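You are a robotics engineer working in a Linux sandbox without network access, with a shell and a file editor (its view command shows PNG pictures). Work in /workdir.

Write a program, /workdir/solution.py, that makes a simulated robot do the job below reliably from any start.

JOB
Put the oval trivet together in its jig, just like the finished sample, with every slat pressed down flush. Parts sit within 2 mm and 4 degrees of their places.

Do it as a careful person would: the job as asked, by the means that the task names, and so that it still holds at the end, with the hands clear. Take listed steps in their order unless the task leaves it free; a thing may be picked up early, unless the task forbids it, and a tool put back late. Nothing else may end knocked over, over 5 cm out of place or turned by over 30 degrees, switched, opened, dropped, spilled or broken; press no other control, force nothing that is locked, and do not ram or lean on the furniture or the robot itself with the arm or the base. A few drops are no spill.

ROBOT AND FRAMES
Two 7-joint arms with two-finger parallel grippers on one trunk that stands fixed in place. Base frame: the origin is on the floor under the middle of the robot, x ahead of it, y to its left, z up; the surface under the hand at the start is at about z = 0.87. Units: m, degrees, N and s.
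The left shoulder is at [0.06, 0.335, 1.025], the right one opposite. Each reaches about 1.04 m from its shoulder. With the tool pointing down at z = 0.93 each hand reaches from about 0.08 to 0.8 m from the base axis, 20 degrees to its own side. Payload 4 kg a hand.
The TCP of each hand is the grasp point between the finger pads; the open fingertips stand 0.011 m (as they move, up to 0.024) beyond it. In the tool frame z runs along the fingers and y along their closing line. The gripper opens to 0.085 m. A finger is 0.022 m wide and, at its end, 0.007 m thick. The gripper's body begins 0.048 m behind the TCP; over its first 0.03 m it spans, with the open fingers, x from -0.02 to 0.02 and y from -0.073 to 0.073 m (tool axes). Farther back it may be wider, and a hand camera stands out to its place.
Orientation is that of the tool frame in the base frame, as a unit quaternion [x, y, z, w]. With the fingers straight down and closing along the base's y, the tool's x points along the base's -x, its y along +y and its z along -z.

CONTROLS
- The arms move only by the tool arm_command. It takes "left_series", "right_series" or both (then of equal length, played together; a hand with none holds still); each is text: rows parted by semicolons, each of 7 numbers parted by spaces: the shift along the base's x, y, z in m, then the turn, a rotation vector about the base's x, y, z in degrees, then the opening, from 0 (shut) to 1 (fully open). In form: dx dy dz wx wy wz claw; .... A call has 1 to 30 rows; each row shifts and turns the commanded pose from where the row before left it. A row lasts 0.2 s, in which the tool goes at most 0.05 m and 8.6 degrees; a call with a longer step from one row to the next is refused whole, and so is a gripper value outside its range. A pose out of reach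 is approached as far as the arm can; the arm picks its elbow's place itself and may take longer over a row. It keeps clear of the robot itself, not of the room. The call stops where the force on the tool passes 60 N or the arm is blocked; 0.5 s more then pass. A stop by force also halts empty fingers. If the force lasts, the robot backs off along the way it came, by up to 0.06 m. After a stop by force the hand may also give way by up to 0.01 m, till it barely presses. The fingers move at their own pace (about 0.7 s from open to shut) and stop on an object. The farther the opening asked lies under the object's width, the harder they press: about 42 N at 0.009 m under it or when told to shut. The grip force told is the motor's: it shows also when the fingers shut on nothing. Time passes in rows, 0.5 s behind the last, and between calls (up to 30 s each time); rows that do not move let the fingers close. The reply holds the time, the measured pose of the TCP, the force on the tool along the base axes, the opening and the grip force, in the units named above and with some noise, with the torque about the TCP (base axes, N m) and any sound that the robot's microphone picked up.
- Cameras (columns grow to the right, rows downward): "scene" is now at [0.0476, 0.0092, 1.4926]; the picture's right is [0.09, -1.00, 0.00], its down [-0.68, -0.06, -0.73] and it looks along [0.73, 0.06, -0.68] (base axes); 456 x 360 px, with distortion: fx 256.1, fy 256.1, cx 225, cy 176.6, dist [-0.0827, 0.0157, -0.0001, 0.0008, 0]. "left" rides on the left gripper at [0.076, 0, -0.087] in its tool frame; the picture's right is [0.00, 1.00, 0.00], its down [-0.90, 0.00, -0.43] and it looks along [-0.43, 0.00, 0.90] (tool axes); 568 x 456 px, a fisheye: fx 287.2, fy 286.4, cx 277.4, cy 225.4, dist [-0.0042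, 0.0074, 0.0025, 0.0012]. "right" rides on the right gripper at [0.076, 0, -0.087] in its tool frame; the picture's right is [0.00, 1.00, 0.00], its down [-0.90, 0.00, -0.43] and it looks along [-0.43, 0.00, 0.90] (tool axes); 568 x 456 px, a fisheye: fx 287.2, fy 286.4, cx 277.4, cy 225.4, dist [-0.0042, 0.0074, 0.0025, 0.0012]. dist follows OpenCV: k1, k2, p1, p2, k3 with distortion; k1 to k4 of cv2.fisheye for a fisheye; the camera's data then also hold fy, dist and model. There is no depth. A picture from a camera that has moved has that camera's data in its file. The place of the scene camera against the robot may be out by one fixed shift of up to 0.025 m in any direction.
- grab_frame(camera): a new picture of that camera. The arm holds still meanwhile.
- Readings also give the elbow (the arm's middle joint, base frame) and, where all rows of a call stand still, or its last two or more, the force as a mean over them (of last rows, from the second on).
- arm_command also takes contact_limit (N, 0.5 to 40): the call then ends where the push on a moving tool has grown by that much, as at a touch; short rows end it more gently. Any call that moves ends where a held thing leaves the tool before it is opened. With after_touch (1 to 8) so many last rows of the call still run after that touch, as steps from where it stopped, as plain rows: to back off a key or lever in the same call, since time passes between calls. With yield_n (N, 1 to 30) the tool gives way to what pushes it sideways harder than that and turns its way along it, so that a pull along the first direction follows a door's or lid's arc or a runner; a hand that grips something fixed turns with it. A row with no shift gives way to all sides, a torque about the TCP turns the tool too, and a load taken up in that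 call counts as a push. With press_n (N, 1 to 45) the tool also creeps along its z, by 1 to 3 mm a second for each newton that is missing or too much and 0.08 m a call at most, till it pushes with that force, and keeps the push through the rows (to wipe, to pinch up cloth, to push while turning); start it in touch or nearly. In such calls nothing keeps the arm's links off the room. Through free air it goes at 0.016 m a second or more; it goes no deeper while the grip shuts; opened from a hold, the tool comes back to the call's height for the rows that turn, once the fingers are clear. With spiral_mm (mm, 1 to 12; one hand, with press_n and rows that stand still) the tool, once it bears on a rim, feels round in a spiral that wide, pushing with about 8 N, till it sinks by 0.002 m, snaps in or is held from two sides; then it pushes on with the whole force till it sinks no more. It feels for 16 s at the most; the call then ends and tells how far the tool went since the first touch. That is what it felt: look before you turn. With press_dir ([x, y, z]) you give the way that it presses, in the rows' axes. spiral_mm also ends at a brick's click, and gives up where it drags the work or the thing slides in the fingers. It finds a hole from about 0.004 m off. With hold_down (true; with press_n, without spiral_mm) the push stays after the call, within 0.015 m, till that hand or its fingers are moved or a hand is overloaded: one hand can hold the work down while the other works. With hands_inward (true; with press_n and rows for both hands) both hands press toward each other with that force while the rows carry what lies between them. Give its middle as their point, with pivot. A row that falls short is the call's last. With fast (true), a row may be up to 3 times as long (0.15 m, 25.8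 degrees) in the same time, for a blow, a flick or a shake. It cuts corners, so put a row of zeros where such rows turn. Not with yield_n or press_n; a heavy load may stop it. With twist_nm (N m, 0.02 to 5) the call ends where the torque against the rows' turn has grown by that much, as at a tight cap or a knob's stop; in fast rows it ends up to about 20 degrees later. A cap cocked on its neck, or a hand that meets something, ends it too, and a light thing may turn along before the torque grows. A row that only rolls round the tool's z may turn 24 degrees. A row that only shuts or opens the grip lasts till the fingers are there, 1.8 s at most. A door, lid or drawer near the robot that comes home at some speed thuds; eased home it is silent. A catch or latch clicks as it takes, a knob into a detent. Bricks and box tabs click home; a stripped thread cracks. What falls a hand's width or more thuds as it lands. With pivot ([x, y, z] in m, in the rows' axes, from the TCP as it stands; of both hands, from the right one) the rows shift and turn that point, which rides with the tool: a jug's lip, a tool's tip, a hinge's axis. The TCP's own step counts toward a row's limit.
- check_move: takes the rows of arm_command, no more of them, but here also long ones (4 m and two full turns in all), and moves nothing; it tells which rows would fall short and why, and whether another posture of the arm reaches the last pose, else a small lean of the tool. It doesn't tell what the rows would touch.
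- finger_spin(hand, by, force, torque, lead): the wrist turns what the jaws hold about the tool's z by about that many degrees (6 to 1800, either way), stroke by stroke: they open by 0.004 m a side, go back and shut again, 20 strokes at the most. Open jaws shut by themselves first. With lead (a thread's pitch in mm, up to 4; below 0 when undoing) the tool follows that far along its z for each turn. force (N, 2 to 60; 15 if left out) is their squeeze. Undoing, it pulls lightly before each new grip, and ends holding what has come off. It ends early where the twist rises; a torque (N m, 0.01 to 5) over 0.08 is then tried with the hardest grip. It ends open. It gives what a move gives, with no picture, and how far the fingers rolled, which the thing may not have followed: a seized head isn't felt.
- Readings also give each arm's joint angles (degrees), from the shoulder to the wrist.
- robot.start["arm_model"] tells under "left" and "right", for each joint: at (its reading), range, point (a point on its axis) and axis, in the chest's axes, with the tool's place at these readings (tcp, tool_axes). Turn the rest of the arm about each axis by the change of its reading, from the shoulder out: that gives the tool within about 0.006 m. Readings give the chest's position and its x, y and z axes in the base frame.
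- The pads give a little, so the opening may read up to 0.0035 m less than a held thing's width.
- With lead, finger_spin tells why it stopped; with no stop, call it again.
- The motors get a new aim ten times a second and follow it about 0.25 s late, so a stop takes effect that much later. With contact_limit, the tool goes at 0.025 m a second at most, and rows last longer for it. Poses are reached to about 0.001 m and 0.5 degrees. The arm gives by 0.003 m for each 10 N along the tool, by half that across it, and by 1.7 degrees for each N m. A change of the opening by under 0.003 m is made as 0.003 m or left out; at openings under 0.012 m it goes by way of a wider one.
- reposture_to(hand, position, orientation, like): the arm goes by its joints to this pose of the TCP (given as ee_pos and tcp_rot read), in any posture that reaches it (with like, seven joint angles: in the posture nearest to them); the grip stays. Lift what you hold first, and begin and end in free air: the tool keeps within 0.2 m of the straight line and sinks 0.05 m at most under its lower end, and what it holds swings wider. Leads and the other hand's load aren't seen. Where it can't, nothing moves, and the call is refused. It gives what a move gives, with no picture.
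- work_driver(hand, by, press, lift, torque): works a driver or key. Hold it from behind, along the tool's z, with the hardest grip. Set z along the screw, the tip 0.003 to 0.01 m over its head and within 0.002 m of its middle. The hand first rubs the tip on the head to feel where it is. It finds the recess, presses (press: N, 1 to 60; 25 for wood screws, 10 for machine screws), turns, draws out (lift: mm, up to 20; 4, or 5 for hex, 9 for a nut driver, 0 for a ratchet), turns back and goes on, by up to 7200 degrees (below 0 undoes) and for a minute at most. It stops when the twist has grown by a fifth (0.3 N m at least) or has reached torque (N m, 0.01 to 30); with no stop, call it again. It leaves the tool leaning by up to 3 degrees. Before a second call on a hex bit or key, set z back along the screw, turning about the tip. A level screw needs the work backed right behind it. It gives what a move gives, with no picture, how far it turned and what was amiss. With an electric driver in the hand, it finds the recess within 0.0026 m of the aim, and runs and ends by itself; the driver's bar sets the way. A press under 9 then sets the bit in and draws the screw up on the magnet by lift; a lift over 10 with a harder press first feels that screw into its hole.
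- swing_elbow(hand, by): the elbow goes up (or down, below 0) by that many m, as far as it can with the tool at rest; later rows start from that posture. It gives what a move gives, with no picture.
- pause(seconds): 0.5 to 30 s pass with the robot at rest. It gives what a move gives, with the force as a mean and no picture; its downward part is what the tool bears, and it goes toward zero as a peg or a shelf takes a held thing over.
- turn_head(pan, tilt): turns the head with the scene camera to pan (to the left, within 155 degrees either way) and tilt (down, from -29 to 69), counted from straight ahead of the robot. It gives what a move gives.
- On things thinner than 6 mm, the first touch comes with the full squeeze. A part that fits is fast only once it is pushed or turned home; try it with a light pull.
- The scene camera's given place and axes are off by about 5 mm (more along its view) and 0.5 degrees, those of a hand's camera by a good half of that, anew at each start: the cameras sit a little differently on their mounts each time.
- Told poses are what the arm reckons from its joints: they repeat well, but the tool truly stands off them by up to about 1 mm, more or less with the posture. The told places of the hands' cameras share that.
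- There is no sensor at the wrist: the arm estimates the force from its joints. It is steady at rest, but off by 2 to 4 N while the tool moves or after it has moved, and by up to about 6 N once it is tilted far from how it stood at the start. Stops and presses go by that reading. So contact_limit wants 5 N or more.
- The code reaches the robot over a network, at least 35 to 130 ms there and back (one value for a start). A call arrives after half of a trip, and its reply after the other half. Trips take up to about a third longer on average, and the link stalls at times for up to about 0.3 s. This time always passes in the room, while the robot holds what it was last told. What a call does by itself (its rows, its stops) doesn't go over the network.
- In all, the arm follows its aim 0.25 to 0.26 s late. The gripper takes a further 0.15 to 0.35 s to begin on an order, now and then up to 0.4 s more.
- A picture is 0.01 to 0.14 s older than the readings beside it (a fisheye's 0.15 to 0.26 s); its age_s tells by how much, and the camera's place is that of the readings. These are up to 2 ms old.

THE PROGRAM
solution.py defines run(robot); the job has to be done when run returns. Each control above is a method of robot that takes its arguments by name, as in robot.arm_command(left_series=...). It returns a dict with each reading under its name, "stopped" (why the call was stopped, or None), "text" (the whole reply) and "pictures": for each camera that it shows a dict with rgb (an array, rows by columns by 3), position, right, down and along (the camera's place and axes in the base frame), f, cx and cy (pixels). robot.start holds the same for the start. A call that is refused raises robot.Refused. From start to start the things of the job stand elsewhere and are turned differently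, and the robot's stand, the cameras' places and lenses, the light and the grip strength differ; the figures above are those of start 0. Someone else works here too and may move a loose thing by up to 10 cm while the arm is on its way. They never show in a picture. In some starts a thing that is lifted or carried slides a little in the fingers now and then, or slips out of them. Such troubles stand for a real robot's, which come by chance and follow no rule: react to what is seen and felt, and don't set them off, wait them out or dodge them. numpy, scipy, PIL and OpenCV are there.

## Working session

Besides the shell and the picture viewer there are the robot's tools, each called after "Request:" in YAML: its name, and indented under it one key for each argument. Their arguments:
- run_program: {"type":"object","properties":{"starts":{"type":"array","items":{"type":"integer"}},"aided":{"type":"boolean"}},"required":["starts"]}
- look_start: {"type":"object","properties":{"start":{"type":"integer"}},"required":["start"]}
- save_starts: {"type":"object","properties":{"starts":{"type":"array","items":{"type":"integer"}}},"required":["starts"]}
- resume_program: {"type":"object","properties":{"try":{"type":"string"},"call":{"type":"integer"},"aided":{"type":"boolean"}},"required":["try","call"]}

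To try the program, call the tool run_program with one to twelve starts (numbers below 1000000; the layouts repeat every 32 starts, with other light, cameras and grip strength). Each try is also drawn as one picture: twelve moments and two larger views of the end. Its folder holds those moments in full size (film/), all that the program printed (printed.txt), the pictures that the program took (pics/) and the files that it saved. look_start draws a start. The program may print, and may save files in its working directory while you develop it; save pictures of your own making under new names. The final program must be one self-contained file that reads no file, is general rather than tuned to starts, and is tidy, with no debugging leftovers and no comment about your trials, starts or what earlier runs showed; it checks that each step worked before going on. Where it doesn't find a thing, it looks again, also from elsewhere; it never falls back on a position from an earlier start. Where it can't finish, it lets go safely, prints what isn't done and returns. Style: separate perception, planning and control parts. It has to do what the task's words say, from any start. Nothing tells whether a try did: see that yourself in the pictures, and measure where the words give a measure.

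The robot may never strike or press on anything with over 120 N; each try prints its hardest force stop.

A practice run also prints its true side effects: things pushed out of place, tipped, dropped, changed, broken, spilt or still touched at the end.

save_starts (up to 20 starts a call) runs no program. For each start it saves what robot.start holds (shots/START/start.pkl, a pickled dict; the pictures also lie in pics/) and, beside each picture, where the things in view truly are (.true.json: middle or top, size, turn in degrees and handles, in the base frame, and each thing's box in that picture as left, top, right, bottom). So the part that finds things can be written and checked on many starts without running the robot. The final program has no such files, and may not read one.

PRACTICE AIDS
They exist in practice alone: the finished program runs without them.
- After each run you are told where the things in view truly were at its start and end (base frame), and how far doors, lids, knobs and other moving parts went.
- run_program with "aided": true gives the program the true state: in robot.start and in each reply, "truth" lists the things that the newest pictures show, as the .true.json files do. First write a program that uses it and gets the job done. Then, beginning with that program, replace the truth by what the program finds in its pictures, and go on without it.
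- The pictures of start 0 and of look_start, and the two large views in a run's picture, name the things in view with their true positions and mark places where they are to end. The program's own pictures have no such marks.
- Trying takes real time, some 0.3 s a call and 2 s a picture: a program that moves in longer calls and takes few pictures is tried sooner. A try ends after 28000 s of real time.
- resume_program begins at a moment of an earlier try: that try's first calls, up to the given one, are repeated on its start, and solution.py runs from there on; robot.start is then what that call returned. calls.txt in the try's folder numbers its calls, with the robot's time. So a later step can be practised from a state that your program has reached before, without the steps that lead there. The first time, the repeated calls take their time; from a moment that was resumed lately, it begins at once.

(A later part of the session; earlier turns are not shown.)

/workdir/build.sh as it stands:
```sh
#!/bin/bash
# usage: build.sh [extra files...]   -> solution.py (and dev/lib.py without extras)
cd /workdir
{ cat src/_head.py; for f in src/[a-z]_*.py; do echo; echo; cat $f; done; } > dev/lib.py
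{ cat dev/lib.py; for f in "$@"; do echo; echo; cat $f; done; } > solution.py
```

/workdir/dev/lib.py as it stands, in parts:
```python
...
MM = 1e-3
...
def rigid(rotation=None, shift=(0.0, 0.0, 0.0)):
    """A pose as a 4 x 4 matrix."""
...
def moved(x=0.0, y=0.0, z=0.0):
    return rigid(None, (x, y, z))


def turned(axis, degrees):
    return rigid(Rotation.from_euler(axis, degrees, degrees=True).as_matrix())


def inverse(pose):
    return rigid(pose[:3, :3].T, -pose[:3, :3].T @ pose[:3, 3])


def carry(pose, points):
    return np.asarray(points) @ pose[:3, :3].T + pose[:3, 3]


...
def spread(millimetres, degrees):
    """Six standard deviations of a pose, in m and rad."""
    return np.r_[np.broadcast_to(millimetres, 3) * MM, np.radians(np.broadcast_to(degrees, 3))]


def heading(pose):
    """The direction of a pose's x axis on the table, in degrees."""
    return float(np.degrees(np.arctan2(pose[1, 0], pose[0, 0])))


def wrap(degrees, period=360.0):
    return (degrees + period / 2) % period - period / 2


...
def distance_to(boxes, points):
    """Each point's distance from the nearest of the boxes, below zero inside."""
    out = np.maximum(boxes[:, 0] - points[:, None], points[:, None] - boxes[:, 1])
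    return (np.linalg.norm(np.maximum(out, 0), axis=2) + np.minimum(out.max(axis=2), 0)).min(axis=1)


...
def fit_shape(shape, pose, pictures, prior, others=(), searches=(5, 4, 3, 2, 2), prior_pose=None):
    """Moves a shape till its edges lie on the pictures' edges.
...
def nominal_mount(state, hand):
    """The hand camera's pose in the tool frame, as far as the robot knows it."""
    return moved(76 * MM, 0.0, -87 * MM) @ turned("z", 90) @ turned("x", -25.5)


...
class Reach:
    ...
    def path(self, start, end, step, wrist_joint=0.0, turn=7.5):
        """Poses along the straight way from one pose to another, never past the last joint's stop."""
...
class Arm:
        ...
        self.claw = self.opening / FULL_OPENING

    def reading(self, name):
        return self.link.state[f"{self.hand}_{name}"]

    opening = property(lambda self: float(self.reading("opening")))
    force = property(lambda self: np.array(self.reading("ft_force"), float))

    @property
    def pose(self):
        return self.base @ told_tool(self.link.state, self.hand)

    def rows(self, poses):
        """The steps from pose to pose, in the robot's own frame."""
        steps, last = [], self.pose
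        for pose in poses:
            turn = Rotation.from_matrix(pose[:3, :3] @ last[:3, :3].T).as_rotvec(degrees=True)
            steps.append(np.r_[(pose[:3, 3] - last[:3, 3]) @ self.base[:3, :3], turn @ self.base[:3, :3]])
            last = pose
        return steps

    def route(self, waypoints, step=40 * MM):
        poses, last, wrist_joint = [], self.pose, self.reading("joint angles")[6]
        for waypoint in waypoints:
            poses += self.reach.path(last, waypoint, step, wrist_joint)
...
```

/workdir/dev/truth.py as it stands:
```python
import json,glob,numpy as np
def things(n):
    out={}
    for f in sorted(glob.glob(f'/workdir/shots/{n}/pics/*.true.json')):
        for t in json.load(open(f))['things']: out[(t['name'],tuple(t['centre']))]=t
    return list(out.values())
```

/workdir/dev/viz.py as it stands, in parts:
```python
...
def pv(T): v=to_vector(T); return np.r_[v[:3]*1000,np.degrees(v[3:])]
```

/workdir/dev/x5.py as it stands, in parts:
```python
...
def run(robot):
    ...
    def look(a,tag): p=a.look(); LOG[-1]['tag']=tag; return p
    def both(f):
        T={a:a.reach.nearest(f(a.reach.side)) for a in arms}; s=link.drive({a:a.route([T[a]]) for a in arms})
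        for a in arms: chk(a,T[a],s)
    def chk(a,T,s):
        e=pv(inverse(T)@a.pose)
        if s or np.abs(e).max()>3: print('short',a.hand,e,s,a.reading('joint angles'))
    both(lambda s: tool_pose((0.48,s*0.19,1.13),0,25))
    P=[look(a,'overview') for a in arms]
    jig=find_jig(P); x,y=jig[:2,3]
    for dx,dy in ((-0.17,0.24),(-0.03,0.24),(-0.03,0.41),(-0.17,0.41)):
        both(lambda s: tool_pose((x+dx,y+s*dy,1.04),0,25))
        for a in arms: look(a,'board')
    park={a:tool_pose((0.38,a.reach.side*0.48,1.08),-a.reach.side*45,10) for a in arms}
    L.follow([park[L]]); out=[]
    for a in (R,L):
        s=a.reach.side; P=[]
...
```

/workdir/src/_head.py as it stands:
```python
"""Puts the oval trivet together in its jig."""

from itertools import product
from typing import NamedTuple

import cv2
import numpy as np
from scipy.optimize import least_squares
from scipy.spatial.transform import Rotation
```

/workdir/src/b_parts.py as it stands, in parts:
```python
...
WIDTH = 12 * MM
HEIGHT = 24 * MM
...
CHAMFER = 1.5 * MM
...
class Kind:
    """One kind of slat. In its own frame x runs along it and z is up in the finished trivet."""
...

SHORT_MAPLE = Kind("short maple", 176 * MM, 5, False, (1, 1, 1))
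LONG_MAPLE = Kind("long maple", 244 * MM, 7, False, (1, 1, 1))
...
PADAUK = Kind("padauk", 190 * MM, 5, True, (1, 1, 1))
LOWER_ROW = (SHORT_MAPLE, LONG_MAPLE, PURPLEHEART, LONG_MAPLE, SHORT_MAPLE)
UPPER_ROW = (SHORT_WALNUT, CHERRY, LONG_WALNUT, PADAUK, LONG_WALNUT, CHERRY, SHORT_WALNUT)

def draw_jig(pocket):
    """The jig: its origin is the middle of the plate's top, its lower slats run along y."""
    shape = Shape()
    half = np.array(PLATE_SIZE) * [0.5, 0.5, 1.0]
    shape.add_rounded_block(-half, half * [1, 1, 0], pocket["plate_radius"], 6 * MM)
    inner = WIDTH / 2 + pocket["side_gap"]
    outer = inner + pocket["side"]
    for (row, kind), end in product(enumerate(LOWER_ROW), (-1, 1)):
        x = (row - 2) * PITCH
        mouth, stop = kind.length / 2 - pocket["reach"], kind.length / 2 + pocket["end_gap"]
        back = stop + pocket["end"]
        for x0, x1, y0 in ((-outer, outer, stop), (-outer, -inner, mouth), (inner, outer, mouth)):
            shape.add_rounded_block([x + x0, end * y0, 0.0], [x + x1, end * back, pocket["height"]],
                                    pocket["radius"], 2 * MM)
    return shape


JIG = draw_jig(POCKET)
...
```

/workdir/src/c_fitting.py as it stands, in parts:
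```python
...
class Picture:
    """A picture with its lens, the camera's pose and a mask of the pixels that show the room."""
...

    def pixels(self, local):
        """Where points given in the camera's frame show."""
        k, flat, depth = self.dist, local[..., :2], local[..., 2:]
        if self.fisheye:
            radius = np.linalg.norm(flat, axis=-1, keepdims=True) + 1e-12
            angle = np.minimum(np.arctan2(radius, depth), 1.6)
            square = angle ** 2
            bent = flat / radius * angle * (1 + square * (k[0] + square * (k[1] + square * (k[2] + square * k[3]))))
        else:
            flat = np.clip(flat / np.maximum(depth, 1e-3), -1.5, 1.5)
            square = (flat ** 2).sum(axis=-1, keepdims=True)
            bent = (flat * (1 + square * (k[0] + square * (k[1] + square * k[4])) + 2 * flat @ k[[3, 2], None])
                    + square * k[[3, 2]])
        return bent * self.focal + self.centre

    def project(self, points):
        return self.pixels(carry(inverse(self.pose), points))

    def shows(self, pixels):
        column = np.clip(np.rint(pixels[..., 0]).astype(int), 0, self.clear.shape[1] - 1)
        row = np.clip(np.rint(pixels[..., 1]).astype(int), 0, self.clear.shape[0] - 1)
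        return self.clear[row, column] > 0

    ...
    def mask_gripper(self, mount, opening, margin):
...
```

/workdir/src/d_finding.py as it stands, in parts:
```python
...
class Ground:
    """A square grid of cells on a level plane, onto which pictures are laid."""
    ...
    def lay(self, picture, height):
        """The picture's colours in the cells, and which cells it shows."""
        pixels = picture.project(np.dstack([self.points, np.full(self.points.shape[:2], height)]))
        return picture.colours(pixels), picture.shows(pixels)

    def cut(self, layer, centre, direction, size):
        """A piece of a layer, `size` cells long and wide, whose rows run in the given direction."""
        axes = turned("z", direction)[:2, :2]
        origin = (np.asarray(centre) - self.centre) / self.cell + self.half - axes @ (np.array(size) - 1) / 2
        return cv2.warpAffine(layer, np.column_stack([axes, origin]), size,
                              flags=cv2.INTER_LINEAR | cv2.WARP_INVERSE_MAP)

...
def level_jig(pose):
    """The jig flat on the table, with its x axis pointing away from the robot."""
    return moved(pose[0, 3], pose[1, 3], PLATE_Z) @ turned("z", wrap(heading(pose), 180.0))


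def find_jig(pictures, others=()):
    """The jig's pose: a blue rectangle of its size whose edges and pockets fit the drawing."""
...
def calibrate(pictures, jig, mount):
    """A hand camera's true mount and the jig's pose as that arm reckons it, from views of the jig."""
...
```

View /workdir/v/a.png

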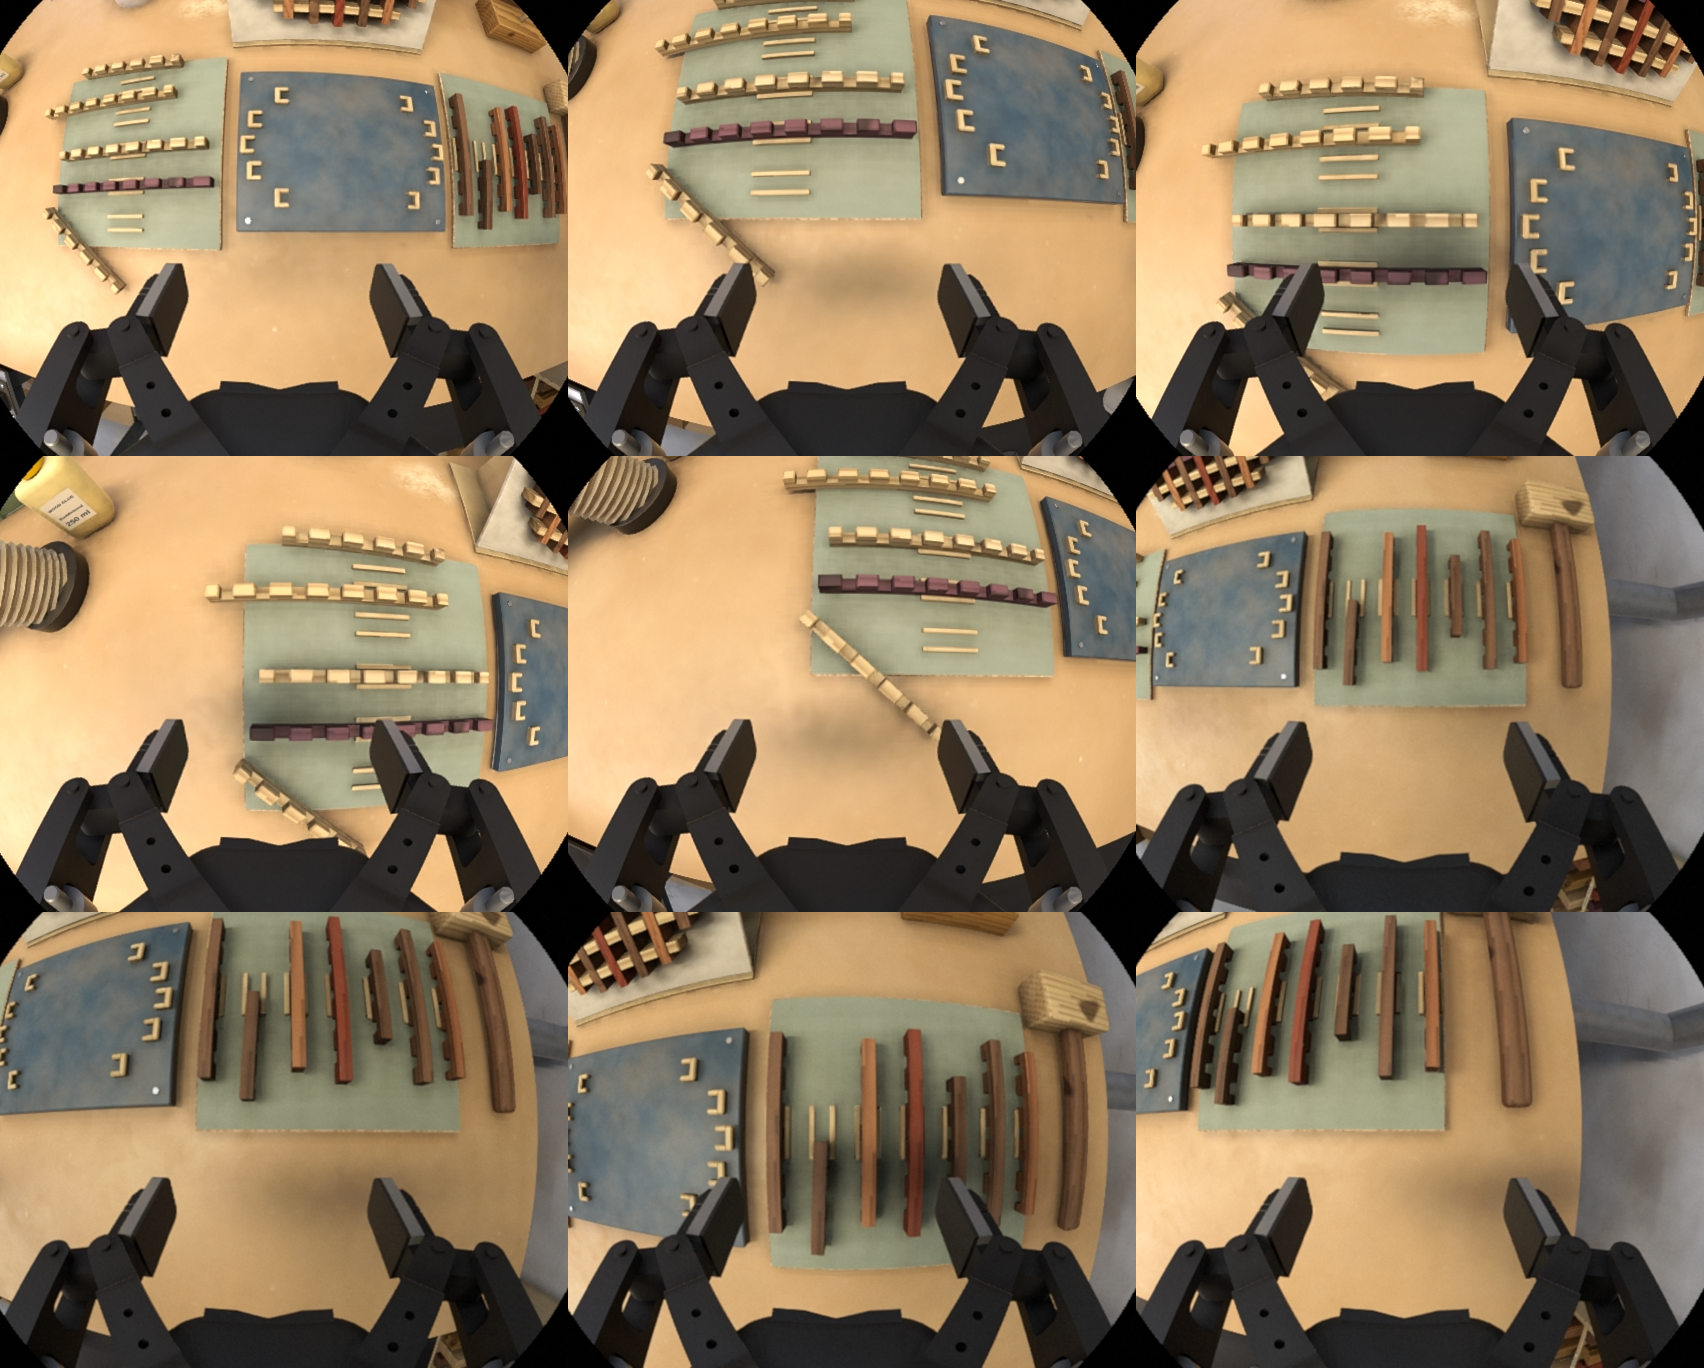

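```bash
cd /workdir && cat >> src/d_finding.py <<'E'


class Slat:
    """A slat that has been seen, with its pose."""

    def __init__(self, kind, pose, merit=0.0, support=0.0):
        self.kind, self.pose, self.merit, self.support = kind, pose, merit, support

    solid = property(lambda self: (self.kind.shape, self.pose))

    def core(self):
        """Points along the slat's middle line."""
        half = self.kind.length / 2 - 5 * MM
        return carry(self.pose, np.linspace(-half, half, 25)[:, None] * [1.0, 0.0, 0.0])

    def shares_room_with(self, other):
        half = np.array([other.kind.length, WIDTH, HEIGHT]) / 2
        gaps = distance_to(np.array([[-half, half]]), carry(inverse(other.pose), self.core()))
        return np.mean(gaps < 3 * MM) > 0.2


def edge_map(ground, pictures, height):
    """For each cell, how clearly and in which direction an edge runs there at that height.

    The direction is held as the cosine and sine of twice its angle, so that maps can be averaged.
    """
    total = np.zeros((*ground.points.shape[:2], 2), np.float32)
    weights = np.full(ground.points.shape[:2], 0.1, np.float32)
    for picture in pictures:
        colours, shown = ground.lay(picture, height)
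        rise = picture.pose[2, 3] - height
        weight = shown * (rise ** 2 / (rise ** 2 + ((ground.points - picture.pose[:2, 3]) ** 2).sum(axis=2))) ** 1.5
        logs = np.log(colours + 25.0)
        dx, dy = cv2.Sobel(logs, -1, 1, 0, scale=1 / 8), cv2.Sobel(logs, -1, 0, 1, scale=1 / 8)
        xx, yy, xy = (dx * dx).sum(axis=2), (dy * dy).sum(axis=2), (dx * dy).sum(axis=2)
        power = xx + yy + 1e-9
        ridge = power / cv2.dilate(power, np.ones((3, 3), np.uint8))
        total += (weight * ridge / (power + 0.03 ** 2))[..., None] * np.dstack([yy - xx, -2 * xy])
        weights += weight
    return total / weights[..., None]


def edges_along(ground, edges, centre, direction, size):
    """A piece of an edge map: above zero where edges run along its rows, below where they cross them."""
    twice = np.radians(2 * direction)
    return ground.cut(edges, centre, direction, size) @ np.array([np.cos(twice), np.sin(twice)], np.float32)


def find_bars(ground, edges, width, count):
    """Places and directions where two straight edges run side by side, `width` apart."""
    apart, bars = int(round(width / 2 / ground.cell)), []
    for direction in range(0, 180, 2):
        piece = edges_along(ground, edges, ground.centre, direction, edges.shape[:2])
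        lines = cv2.blur(piece, (int(0.1 / ground.cell) | 1, 1))
        score = np.minimum(np.roll(lines, apart, axis=0), np.roll(lines, -apart, axis=0))
        peaks = np.argwhere((score > 0.14) & (score == cv2.dilate(score, np.ones((5, 61), np.uint8))))
        bars += [(score[row, column], ground.place(piece, ground.centre, direction, row, column), direction)
                 for row, column in peaks]
    kept = []
    for _, place, direction in sorted(bars, key=lambda bar: -bar[0]):
        offsets = [(turned("z", -way)[:2, :2] @ (place - at), wrap(direction - way, 180.0)) for at, way in kept]
        if not any(abs(x) < 0.07 and abs(y) < 4 * MM + 0.07 * abs(x) and abs(turn) < 7 for (x, y), turn in offsets):
            kept.append((place, direction))
            if len(kept) == count:
                break
    return kept


@lru_cache(None)
def top_template(kind, roll, cell):
    """Weights for the edges of a slat's uppermost face, and against edges that run on past its ends."""
    attitude = turned("x", roll)
    points, tangents = carry(attitude, kind.shape.points), carry(attitude, kind.shape.tangents)
    level = (points[:, 2] > points[:, 2].max() - 1.1 * CHAMFER) & (np.abs(tangents[:, 2]) < 0.5)
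    weights = np.where(np.abs(tangents[level, 0]) > 0.5, 1.0, -1.0)
    side = np.abs(points[:, 1]).max()
    beyond = [(end * (kind.length / 2 + gap * MM), y) for end in (-1, 1) for gap in range(4, 20, 3)
              for y in (-side, side)]
    half = np.array([LONGEST / 2 + 22 * MM, 15 * MM]) // cell
    template = np.zeros((2 * half[::-1] + 1).astype(int), np.float32)
    cells = np.rint(np.vstack([points[level, :2], beyond]) / cell + half).astype(int)
    np.add.at(template, (cells[:, 1], cells[:, 0]), np.r_[weights, np.full(len(beyond), -0.7)])
    return template, len(weights)


def guess_slats(ground, edges, top, wanted):
    """Rough poses for those (kind, roll) pairs whose top faces, at the height `top`, match the edges."""
    guesses = []
    for lying in (False, True):
        pairs = [(kind, roll) for kind, roll in wanted if (roll % 180 != 0) == lying]
        width, height = (HEIGHT, WIDTH) if lying else (WIDTH, HEIGHT)
        for place, rough in find_bars(ground, edges, width, 30) if pairs else ():
            matches = {}
            for direction in rough + np.array([-2.0, -1.0, 0.0, 1.0, 2.0]):
                piece = edges_along(ground, edges, place, direction, (int(0.56 / ground.cell) | 1, 27))
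                for kind, roll in pairs:
                    template, samples = top_template(kind, roll, ground.cell)
                    score = cv2.matchTemplate(piece, template, cv2.TM_CCORR)
                    row, column = np.unravel_index(np.argmax(score), score.shape)
                    merit = score[row, column] - 0.17 * samples
                    if merit > matches.get((kind, roll), (0.0,))[0]:
                        pose = moved(*ground.place(score, place, direction, row, column), top - height / 2)
                        matches[kind, roll] = merit, Slat(kind, pose @ turned("z", direction) @ turned("x", roll), merit)
            guesses += [slat for _, slat in sorted(matches.values(), key=lambda match: -match[0])[:4]]
    return guesses


def tint_of(slat, pictures):
    """The slat's colour against the bench's, as logarithms of red, green and blue."""
    spots = slat.kind.teeth.mean(axis=1)[:, None] * [1.0, 0.0, 0.0]
    face = np.argmax(np.abs(slat.pose[2, :3]))
    spots[:, 2] = HEIGHT / 4 * (1 if slat.kind.upper else -1)
    spots[:, face] = np.sign(slat.pose[2, face]) * (0.0, WIDTH / 2, HEIGHT / 2)[face]
    tints = []
    for picture in pictures:
        pixels = picture.project(carry(slat.pose, spots))
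        colours = picture.colours(pixels[None])[0][picture.shows(pixels)]
        tints += list(np.log((colours + 3.0) / picture.bench))
    return np.median(tints, axis=0) if tints else np.zeros(3)


def find_slats(pictures, centre, reach, kinds, known, tops, rolls):
    """Slats of these kinds around a place, the clearest first; none overlaps another or a known one."""
    ground, guesses = Ground(centre, reach, 1.5 * MM), []
    for top in tops:
        guesses += guess_slats(ground, edge_map(ground, pictures, top), top, list(product(kinds, rolls)))
    return guesses
E
python3 - <<'E'
s=open('/workdir/src/_head.py').read().replace("from itertools","from functools import lru_cache\nfrom itertools"); open('/workdir/src/_head.py','w').write(s)
s=open('/workdir/src/b_parts.py').read().replace("\n\n\ndef draw_jig","\nKINDS = tuple(dict.fromkeys(LOWER_ROW + UPPER_ROW))\nLONGEST = max(kind.length for kind in KINDS)\n\n\ndef draw_jig"); open('/workdir/src/b_parts.py','w').write(s)
s=open('/workdir/src/c_fitting.py').read().replace("    def pixels(self, local):",'''    @property
    def bench(self):
        """The colour of the bench top, which is the commonest bright and warm one."""
        colours = self.image[::4, ::4].reshape(-1, 3)
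        warm = colours[colours[:, 0] > 1.2 * colours[:, 2] + 10.0]
        warm = warm if len(warm) else colours
        return np.median(warm[warm[:, 1] >= np.percentile(warm[:, 1], 40)], axis=0) + 3.0

    def pixels(self, local):'''); open('/workdir/src/c_fitting.py','w').write(s)
E
./build.sh; cat > dev/data.py <<'E'
from viz import *
import glob,os,time
from truth import things
KN={k.name:k for k in KINDS}
def load(n):
    f=glob.glob(f'/workdir/runs/01[01]_start{n}/log.pkl')[0]; log=pickle.load(open(f,'rb')); nm=nominal_mount(None,None); P=[]
    for l in log:
        p=Picture(l['data']); p.tool=rigid(p.told[:3,:3]@nm[:3,:3].T,l['ee']); p.pose=p.tool@nm; p.mask_gripper(nm,l['op'],12); p.tag=l['tag']; p.hand=l['hand']; P.append(p)
    c=f'/tmp/cal{n}.pkl'
    if not os.path.exists(c):
        jig=find_jig([p for p in P if p.tag=='overview'])
        pickle.dump({h:calibrate([p for p in P if p.tag=='cal' and p.hand==h],jig,nm) for h in ('left','right')},open(c,'wb'))
    C=pickle.load(open(c,'rb')); jig=level_jig(C['right'][1])
    for p in P: p.pose=jig@inverse(C[p.hand][1])@p.tool@C[p.hand][0]
    T=[Slat(KN[t['name'][:-12]],moved(*t['centre'])@turned('z',t['yaw'])) for t in things(n) if 'slat' in t['name']]
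    return P,jig,T
STARTS=[0,1,2,3,4,6,7,8,9,10,11,12,14,15]
E
cat > dev/t7.py <<'E'
from data import *
n=int(sys.argv[1]); P,jig,T=load(n); ims=[]
for h,s in (('left',1),('right',-1)):
    pics=[p for p in P if p.hand==h and p.tag in('board','overview')]
    g=Ground(jig[:2,3]+[0,s*0.33],0.3,1.5*MM); t=time.time(); e=edge_map(g,pics,0.903); t1=time.time()
    im=np.dstack([np.clip(e[...,0],0,1),np.abs(e[...,1]),np.clip(-e[...,0],0,1)])*255; im=cv2.resize(im.astype(np.uint8),None,fx=2,fy=2)
    G=guess_slats(g,e,0.903,[(k,0) for k in KINDS]); print(t1-t,time.time()-t1,len(G))
    for q in sorted(G,key=lambda q:-q.merit)[:26]:
        d=min(T,key=lambda t:np.linalg.norm(t.pose[:3,3]-q.pose[:3,3])); print('%-13s %5.1f'%(q.kind.name,q.merit),d.kind is q.kind,pv(inverse(d.pose)@q.pose)[[0,1,5]])
    ims.append(im)
cv2.imwrite('/workdir/v/a.png',np.hstack(ims))
E
cd dev; python3 t7.py 6
```

```text
0.21914124488830566 1.7089338302612305 120
purpleheart    70.0 True [  0.183   0.341 180.   ]
long maple     68.2 True [ 0.317 -0.341  0.   ]
long maple     68.0 True [ -1.317   0.841 180.   ]
purpleheart    66.1 True [ -1.169   0.441 180.   ]
long maple     64.4 True [ -1.149  -0.034 180.   ]
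purpleheart    60.4 False [ -1.317   0.841 180.   ]
purpleheart    60.1 False [ 0.317 -0.341  0.   ]
purpleheart    56.7 False [ -1.149  -0.034 180.   ]
long maple     54.2 False [ -1.317   0.341 180.   ]
short maple    51.3 False [ 33.183   0.841 180.   ]
long maple     51.0 False [ -1.169   0.441 180.   ]
short maple    49.4 False [-32.683  -0.341   0.   ]
short maple    46.6 False [ 33.351  -0.034 180.   ]
padauk         40.7 False [ 36.183   0.341 180.   ]
short maple    40.2 False [ 33.183   0.341 180.   ]
padauk         38.0 False [ 36.331   0.441 180.   ]
short maple    37.2 False [ 33.331   0.441 180.   ]
padauk         35.1 False [153.183  -3.659  90.   ]
padauk         34.1 False [ 33.183   0.841 180.   ]
long walnut    33.9 False [-29.683  -0.341   0.   ]
long walnut    32.9 False [153.183   0.841  90.   ]
long walnut    30.1 False [-31.149  -0.034 180.   ]
cherry         29.4 False [153.183   8.341  90.   ]
padauk         28.7 False [140.945 -13.889 -90.   ]
long maple     28.5 True [ -1.067  -2.859 178.   ]
padauk         28.4 False [152.781  -3.513  90.   ]
0.2158057689666748 1.626586675643921 120
padauk         82.8 True [0.841 0.817 0.   ]
long walnut    77.6 False [-3.659  0.817  0.   ]
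long walnut    77.3 True [0.841 0.817 0.   ]
long walnut    77.0 True [-0.659  0.817  0.   ]
padauk         75.9 False [-2.159  0.817  0.   ]
padauk         75.2 False [-2.159  0.817  0.   ]
cherry         72.8 True [0.841 0.817 0.   ]
long walnut    68.8 False [-6.659  0.817  0.   ]
cherry         68.1 False [-8.159  0.817  0.   ]
padauk         67.7 False [-9.659  0.817  0.   ]
cherry         66.5 False [8.341 0.817 0.   ]
padauk         66.0 True [-0.083  1.253  0.   ]
cherry         65.2 False [-11.159   0.817   0.   ]
long walnut    61.4 False [-3.083  1.253  0.   ]
padauk         56.5 False [-14.159  20.317   0.   ]
padauk         55.8 False [-14.259  20.281   0.   ]
cherry         55.1 True [-0.659  0.817  0.   ]
long walnut    53.6 True [-17.159  20.317   0.   ]
long walnut    53.1 True [ -3.659 -11.183   0.   ]
long walnut    52.9 True [-17.259  20.281   0.   ]
cherry         51.8 False [-10.583   1.253   0.   ]
padauk         51.0 False [ -6.659 -11.183   0.   ]
long walnut    50.4 False [6.841 0.817 0.   ]
long walnut    50.1 True [ -3.659 -11.183   0.   ]
padauk         50.1 False [9.841 0.817 0.   ]
cherry         49.4 False [ -0.659 -11.183   0.   ]
```

View /workdir/v/a.png

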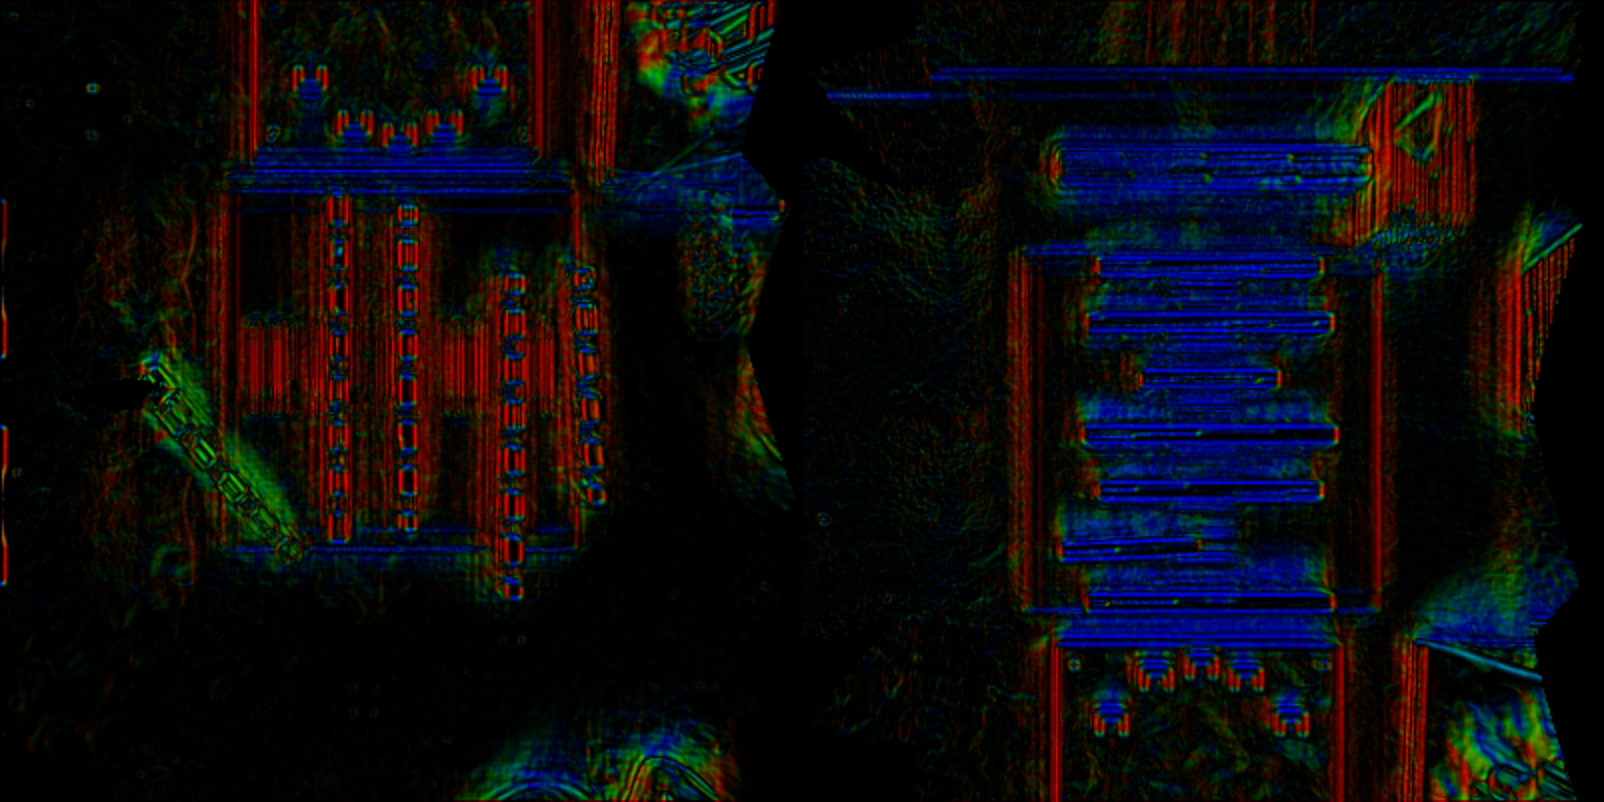

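```bash
cd /workdir && python3 - <<'E'
s=open('src/d_finding.py').read()
s=s.replace("(power + 0.03 ** 2)","(power + 0.04 ** 2)").replace("    return total / weights[..., None]","    edges = total / weights[..., None]\n    return edges - cv2.GaussianBlur(edges, (0, 0), 2.5)")
s=s.replace("score > 0.14","score > 0.06").replace("0.17 * samples","0.08 * samples")
open('src/d_finding.py','w').write(s)
E
./build.sh; cat > dev/t8.py <<'E'
from data import *
for n in map(int,sys.argv[1:]):
  P,jig,T=load(n)
  for t in T:
    pics=[p for p in P if p.hand==('right' if t.kind.upper else 'left') and p.tag in('board','overview')]
    t0=time.time(); f=fit_shape(t.kind.shape,t.pose,pics,spread((4,3,4),(4,3,3)),searches=(5,4,3,2,2)); dt=time.time()-t0
    c=tint_of(Slat(t.kind,f.pose),pics)
    print(n,'%-13s'%t.kind.name,'%.2f'%f.support,f.samples,pv(inverse(t.pose)@f.pose).round(1),'tint',np.array([c.mean(),c[0]-c[1],c[2]-c[1]]).round(2),'%.2f'%dt)
E
cd dev; python3 t8.py 0 1 2 3 4 6 7 8 9 10 11 12 14 15 > /tmp/t8.txt; grep '^6 ' /tmp/t8.txt; python3 - <<'E'
import re,numpy as np,collections
np.set_printoptions(precision=2,suppress=True,linewidth=170)
D=collections.defaultdict(list)
for l in open('/tmp/t8.txt'):
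    name=re.search(r'^\d+ ([a-z ]+?) +\d',l).group(1); v=[float(x) for x in re.findall(r'-?\d+\.?\d*',l)]; D[name].append(v)
for k,v in D.items():
    v=np.array(v); print(k,'sup',v[:,1].min(),np.median(v[:,1]),'maxerr',np.abs(v[:,3:9]).max(0),'\n   tint',v[:,9:12].mean(0),'min',v[:,9:12].min(0),'max',v[:,9:12].max(0))
E
```

```text
6 short maple   0.79 879 [ 0.1  0.2  0.5 -5.4 -5.9 -0.5] tint [ 0.06 -0.04 -0.01] 0.03
6 purpleheart   0.90 1155 [-0.5  0.3  0.8  0.8  0.   0.1] tint [-0.53  0.18  0.31] 0.04
6 long maple    0.87 1400 [-0.6  0.3  0.6  1.4 -0.   0.1] tint [ 0.12 -0.08  0.03] 0.04
6 short maple   0.86 881 [-0.6 -0.   0.7  0.8 -0.2 -0.2] tint [ 0.09 -0.1   0.  ] 0.03
6 long maple    0.86 1675 [ 0.7  0.   0.5 -0.1  0.1  0.1] tint [ 0.08 -0.08 -0.02] 0.04
6 long walnut   0.90 716 [-0.2  1.   1.   2.5  0.1  0. ] tint [-0.4   0.09  0.05] 0.03
6 short walnut  0.94 451 [-0.   1.4  0.8  4.2  0.1 -0.3] tint [-0.59  0.1   0.06] 0.02
6 cherry        0.93 659 [0.  1.1 0.6 2.6 0.3 0.1] tint [-0.27  0.17 -0.08] 0.03
6 padauk        0.92 922 [0.  0.9 0.4 1.3 0.1 0. ] tint [-0.62  0.42  0.03] 0.03
6 short walnut  0.87 548 [ 0.2 -0.1 -0.  -2.3  0.1  0. ] tint [-0.7   0.1   0.03] 0.02
6 long walnut   0.85 650 [ 0.3  0.   0.6 -1.8  0.3  0.1] tint [-0.58  0.1   0.01] 0.02
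6 cherry        0.84 959 [ 0.1  0.3  0.9 -1.4  0.2  0.1] tint [-0.49  0.22 -0.08] 0.03
short maple sup 0.71 0.825 maxerr [1.1 1.9 1.8 5.4 5.9 0.7] 
   tint [ 0.07 -0.04 -0.  ] min [-0.   -0.1  -0.03] max [ 0.15 -0.02  0.02]
purpleheart sup 0.82 0.875 maxerr [0.9 1.7 1.4 1.4 0.4 0.6] 
   tint [-0.54  0.16  0.34] min [-0.59  0.14  0.31] max [-0.49  0.18  0.37]
long maple sup 0.8 0.85 maxerr [1.2 1.9 1.3 2.8 0.3 0.6] 
   tint [ 0.11 -0.04  0.  ] min [ 0.05 -0.08 -0.03] max [ 0.18 -0.02  0.03]
long walnut sup 0.85 0.9 maxerr [1.8 1.6 1.2 3.3 0.4 0.6] 
   tint [-0.51  0.1   0.02] min [-0.63  0.08 -0.05] max [-0.4   0.15  0.07]
short walnut sup 0.86 0.905 maxerr [1.6 1.5 1.4 4.2 0.7 0.6] 
   tint [-0.66  0.11  0.03] min [-0.77  0.08 -0.03] max [-0.56  0.17  0.08]
cherry sup 0.81 0.905 maxerr [1.6 1.4 1.2 4.  0.5 0.5] 
   tint [-0.39  0.21 -0.09] min [-0.55  0.17 -0.14] max [-0.24  0.26 -0.05]
padauk sup 0.89 0.915 maxerr [1.  1.  0.9 2.  0.2 0.4] 
   tint [-0.63  0.42  0.01] min [-0.67  0.39 -0.04] max [-0.56  0.46  0.04]
```

```bash
cd /workdir && python3 - <<'E'
s=open('src/d_finding.py').read()
a=s.index('def tint_of')
s=s[:a]+'''def off_colour(slat, pictures):
    """By how many standard deviations the slat's uppermost face differs from its kind of wood."""
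    face = np.argmax(np.abs(slat.pose[2, :3]))
    spots = slat.kind.teeth.mean(axis=1)[:, None] * [1.0, 0.0, 0.0]
    spots[:, face] += np.sign(slat.pose[2, face]) * (0.0, WIDTH / 2, HEIGHT / 2)[face]
    logs = []
    for picture in pictures:
        pixels = picture.project(carry(slat.pose, spots))
        logs += list(np.log((picture.colours(pixels[None])[0][picture.shows(pixels)] + 3.0) / picture.bench))
    if not logs:
        return np.inf
    red, green, blue = np.median(logs, axis=0)
    tint = np.array([(red + green + blue) / 3, red - green, blue - green])
    return float(np.linalg.norm((tint - slat.kind.tint) / TINT_SPREAD))


def find_slats(pictures, centre, reach, tops, rolls, solids, allowed):
    """The slats around a place, the clearest first, no two in one spot.

    `tops` are the heights at which to look for their uppermost faces, `rolls` the ways in which
    they may lie, `solids` what may hide them, and `allowed` tells where a slat can be at all.
    """
    ground, candidates = Ground(centre, reach, 1.5 * MM), []
    for top in tops:
        for guess in guess_slats(ground, edge_map(ground, pictures, top), top, list(product(KINDS, rolls))):
            if allowed(guess.pose) and off_colour(guess, pictures) < 5.0:
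                fit = fit_shape(guess.kind.shape, guess.pose, pictures, spread(4, (4, 3, 3)), solids)
                slat = Slat(guess.kind, fit.pose, support=fit.support)
                colour = off_colour(slat, pictures)
                slat.merit = fit.samples * (fit.support - 0.45 - 0.03 * colour)
                if fit.support > 0.6 and colour < 4.0 and fit.samples > 120:
                    candidates.append(slat)
    found = []
    for slat in sorted(candidates, key=lambda slat: -slat.merit):
        if not any(slat.shares_room_with(other) or other.shares_room_with(slat) for other in found):
            found.append(slat)
    return found
'''
open('src/d_finding.py','w').write(s)
s=open('src/b_parts.py').read()
a=s.index('SHORT_MAPLE = Kind'); b=s.index('LOWER_ROW =')
s=s[:a]+'''# Each wood against the bench top, in logarithms: brightness, red over green, blue over green.
TINTS = dict(maple=(0.09, -0.04, 0.0), purpleheart=(-0.54, 0.16, 0.34), walnut=(-0.58, 0.11, 0.03),
             cherry=(-0.39, 0.21, -0.09), padauk=(-0.63, 0.42, 0.01))
TINT_SPREAD = np.array([0.16, 0.04, 0.04])

SHORT_MAPLE = Kind("short maple", 176 * MM, 5, False, TINTS["maple"])
LONG_MAPLE = Kind("long maple", 244 * MM, 7, False, TINTS["maple"])
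PURPLEHEART = Kind("purpleheart", 262 * MM, 7, False, TINTS["purpleheart"])
SHORT_WALNUT = Kind("short walnut", 104 * MM, 3, True, TINTS["walnut"])
CHERRY = Kind("cherry", 168 * MM, 5, True, TINTS["cherry"])
LONG_WALNUT = Kind("long walnut", 184 * MM, 5, True, TINTS["walnut"])
PADAUK = Kind("padauk", 190 * MM, 5, True, TINTS["padauk"])
'''+s[b:]
open('src/b_parts.py','w').write(s)
s=open('src/c_fitting.py').read().replace("    @property\n    def bench","    @cached_property\n    def bench"); open('src/c_fitting.py','w').write(s)
s=open('src/_head.py').read().replace("import lru_cache","import cached_property, lru_cache"); open('src/_head.py','w').write(s)
E
./build.sh; cat > dev/t9.py <<'E'
from data import *
deep=sys.argv[1]=='deep'
for n in map(int,sys.argv[2:]):
  P,jig,T=load(n); out=[]; t0=time.time(); hit=set()
  ok=lambda p: not (p[0,3]>jig[0,3]+0.17 and abs(p[1,3]-jig[1,3]-0.03)<0.17)
  for h,s in (('left',1),('right',-1)):
    pics=[p for p in P if p.hand==h and p.tag in('board','overview')]
    for q in find_slats(pics,jig[:2,3]+[0,s*0.33],0.3,(0.903,) if not deep else (0.882,0.892,0.903,0.914),(0,) if not deep else (0,90,180,270),[(JIG,jig)],ok):
        d=min(T,key=lambda t:np.linalg.norm(t.pose[:3,3]-q.pose[:3,3])); e=np.linalg.norm(d.pose[:3,3]-q.pose[:3,3])*1000
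        if d.kind is q.kind and e<3 and q.pose[2,2]>0.9: hit.add(id(d)); out.append((q.support,q.merit))
        else: print('   FALSE',n,q.kind.name,'%.2f %.0f'%(q.support,q.merit),'col %.1f'%off_colour(q,pics),q.pose[:3,3],'%.0f'%heading(q.pose),'up %.2f'%q.pose[2,2],d.kind.name,'%.0f'%e)
  print(n,len(hit),'min sup/merit',np.min(out,axis=0),'missed',[(t.kind.name,t.pose[:2,3]) for t in T if id(t) not in hit],'%.1fs'%(time.time()-t0))
E
cd dev; (python3 t9.py q 0 1 2 3 4 6 7 > /tmp/a.txt & python3 t9.py q 8 9 10 11 12 14 15 > /tmp/b.txt; wait); cat /tmp/a.txt /tmp/b.txt
```

```text
   FALSE 0 long walnut 0.73 178 col 2.9 [ 0.668 -0.114  0.895] -180 up 0.94 long walnut 16
0 12 min sup/merit [  0.827 223.919] missed [] 6.6s
   FALSE 1 long walnut 0.78 206 col 3.0 [ 0.62  -0.113  0.894] -0 up 0.94 long walnut 17
1 12 min sup/merit [  0.834 179.624] missed [] 7.8s
   FALSE 2 short walnut 0.61 24 col 3.6 [0.547 0.188 0.88 ] 90 up 1.00 short maple 220
   FALSE 2 long walnut 0.70 158 col 3.4 [ 0.672 -0.063  0.893] 180 up 0.95 long walnut 17
2 12 min sup/merit [  0.713 205.484] missed [] 7.6s
   FALSE 3 long walnut 0.73 210 col 2.3 [ 0.565 -0.263  0.893] -0 up 0.95 long walnut 15
3 12 min sup/merit [  0.811 219.416] missed [] 7.3s
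   FALSE 4 short walnut 0.61 73 col 1.2 [ 0.735 -0.554  0.892] 2 up 0.98 cherry 101
   FALSE 4 short walnut 0.65 48 col 3.7 [ 0.796 -0.558  0.891] 91 up 1.00 cherry 152
4 12 min sup/merit [  0.77 186.62] missed [] 7.4s
   FALSE 6 long walnut 0.62 52 col 3.8 [0.602 0.264 0.893] 180 up 0.97 long maple 141
6 12 min sup/merit [  0.787 213.487] missed [] 6.3s
7 12 min sup/merit [  0.84  207.625] missed [] 7.1s
   FALSE 8 long walnut 0.60 45 col 3.6 [ 0.563 -0.376  0.891] 0 up 0.99 long walnut 14
8 12 min sup/merit [  0.819 235.893] missed [] 5.9s
   FALSE 9 short walnut 0.66 48 col 4.0 [ 0.797 -0.508  0.891] 91 up 1.00 cherry 153
9 12 min sup/merit [  0.811 222.513] missed [] 6.9s
   FALSE 10 long walnut 0.62 60 col 3.2 [ 0.596 -0.112  0.894] -2 up 0.95 long walnut 16
10 12 min sup/merit [  0.801 174.36 ] missed [] 7.6s
   FALSE 11 short walnut 0.62 33 col 3.8 [ 0.747 -0.558  0.891] 92 up 1.00 cherry 153
11 12 min sup/merit [  0.782 172.467] missed [] 7.9s
12 12 min sup/merit [  0.809 206.21 ] missed [] 6.9s
   FALSE 14 long walnut 0.78 224 col 2.8 [ 0.654 -0.114  0.895] 180 up 0.95 long walnut 19
14 12 min sup/merit [  0.809 218.721] missed [] 7.3s
15 12 min sup/merit [  0.825 196.699] missed [] 7.4s
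```

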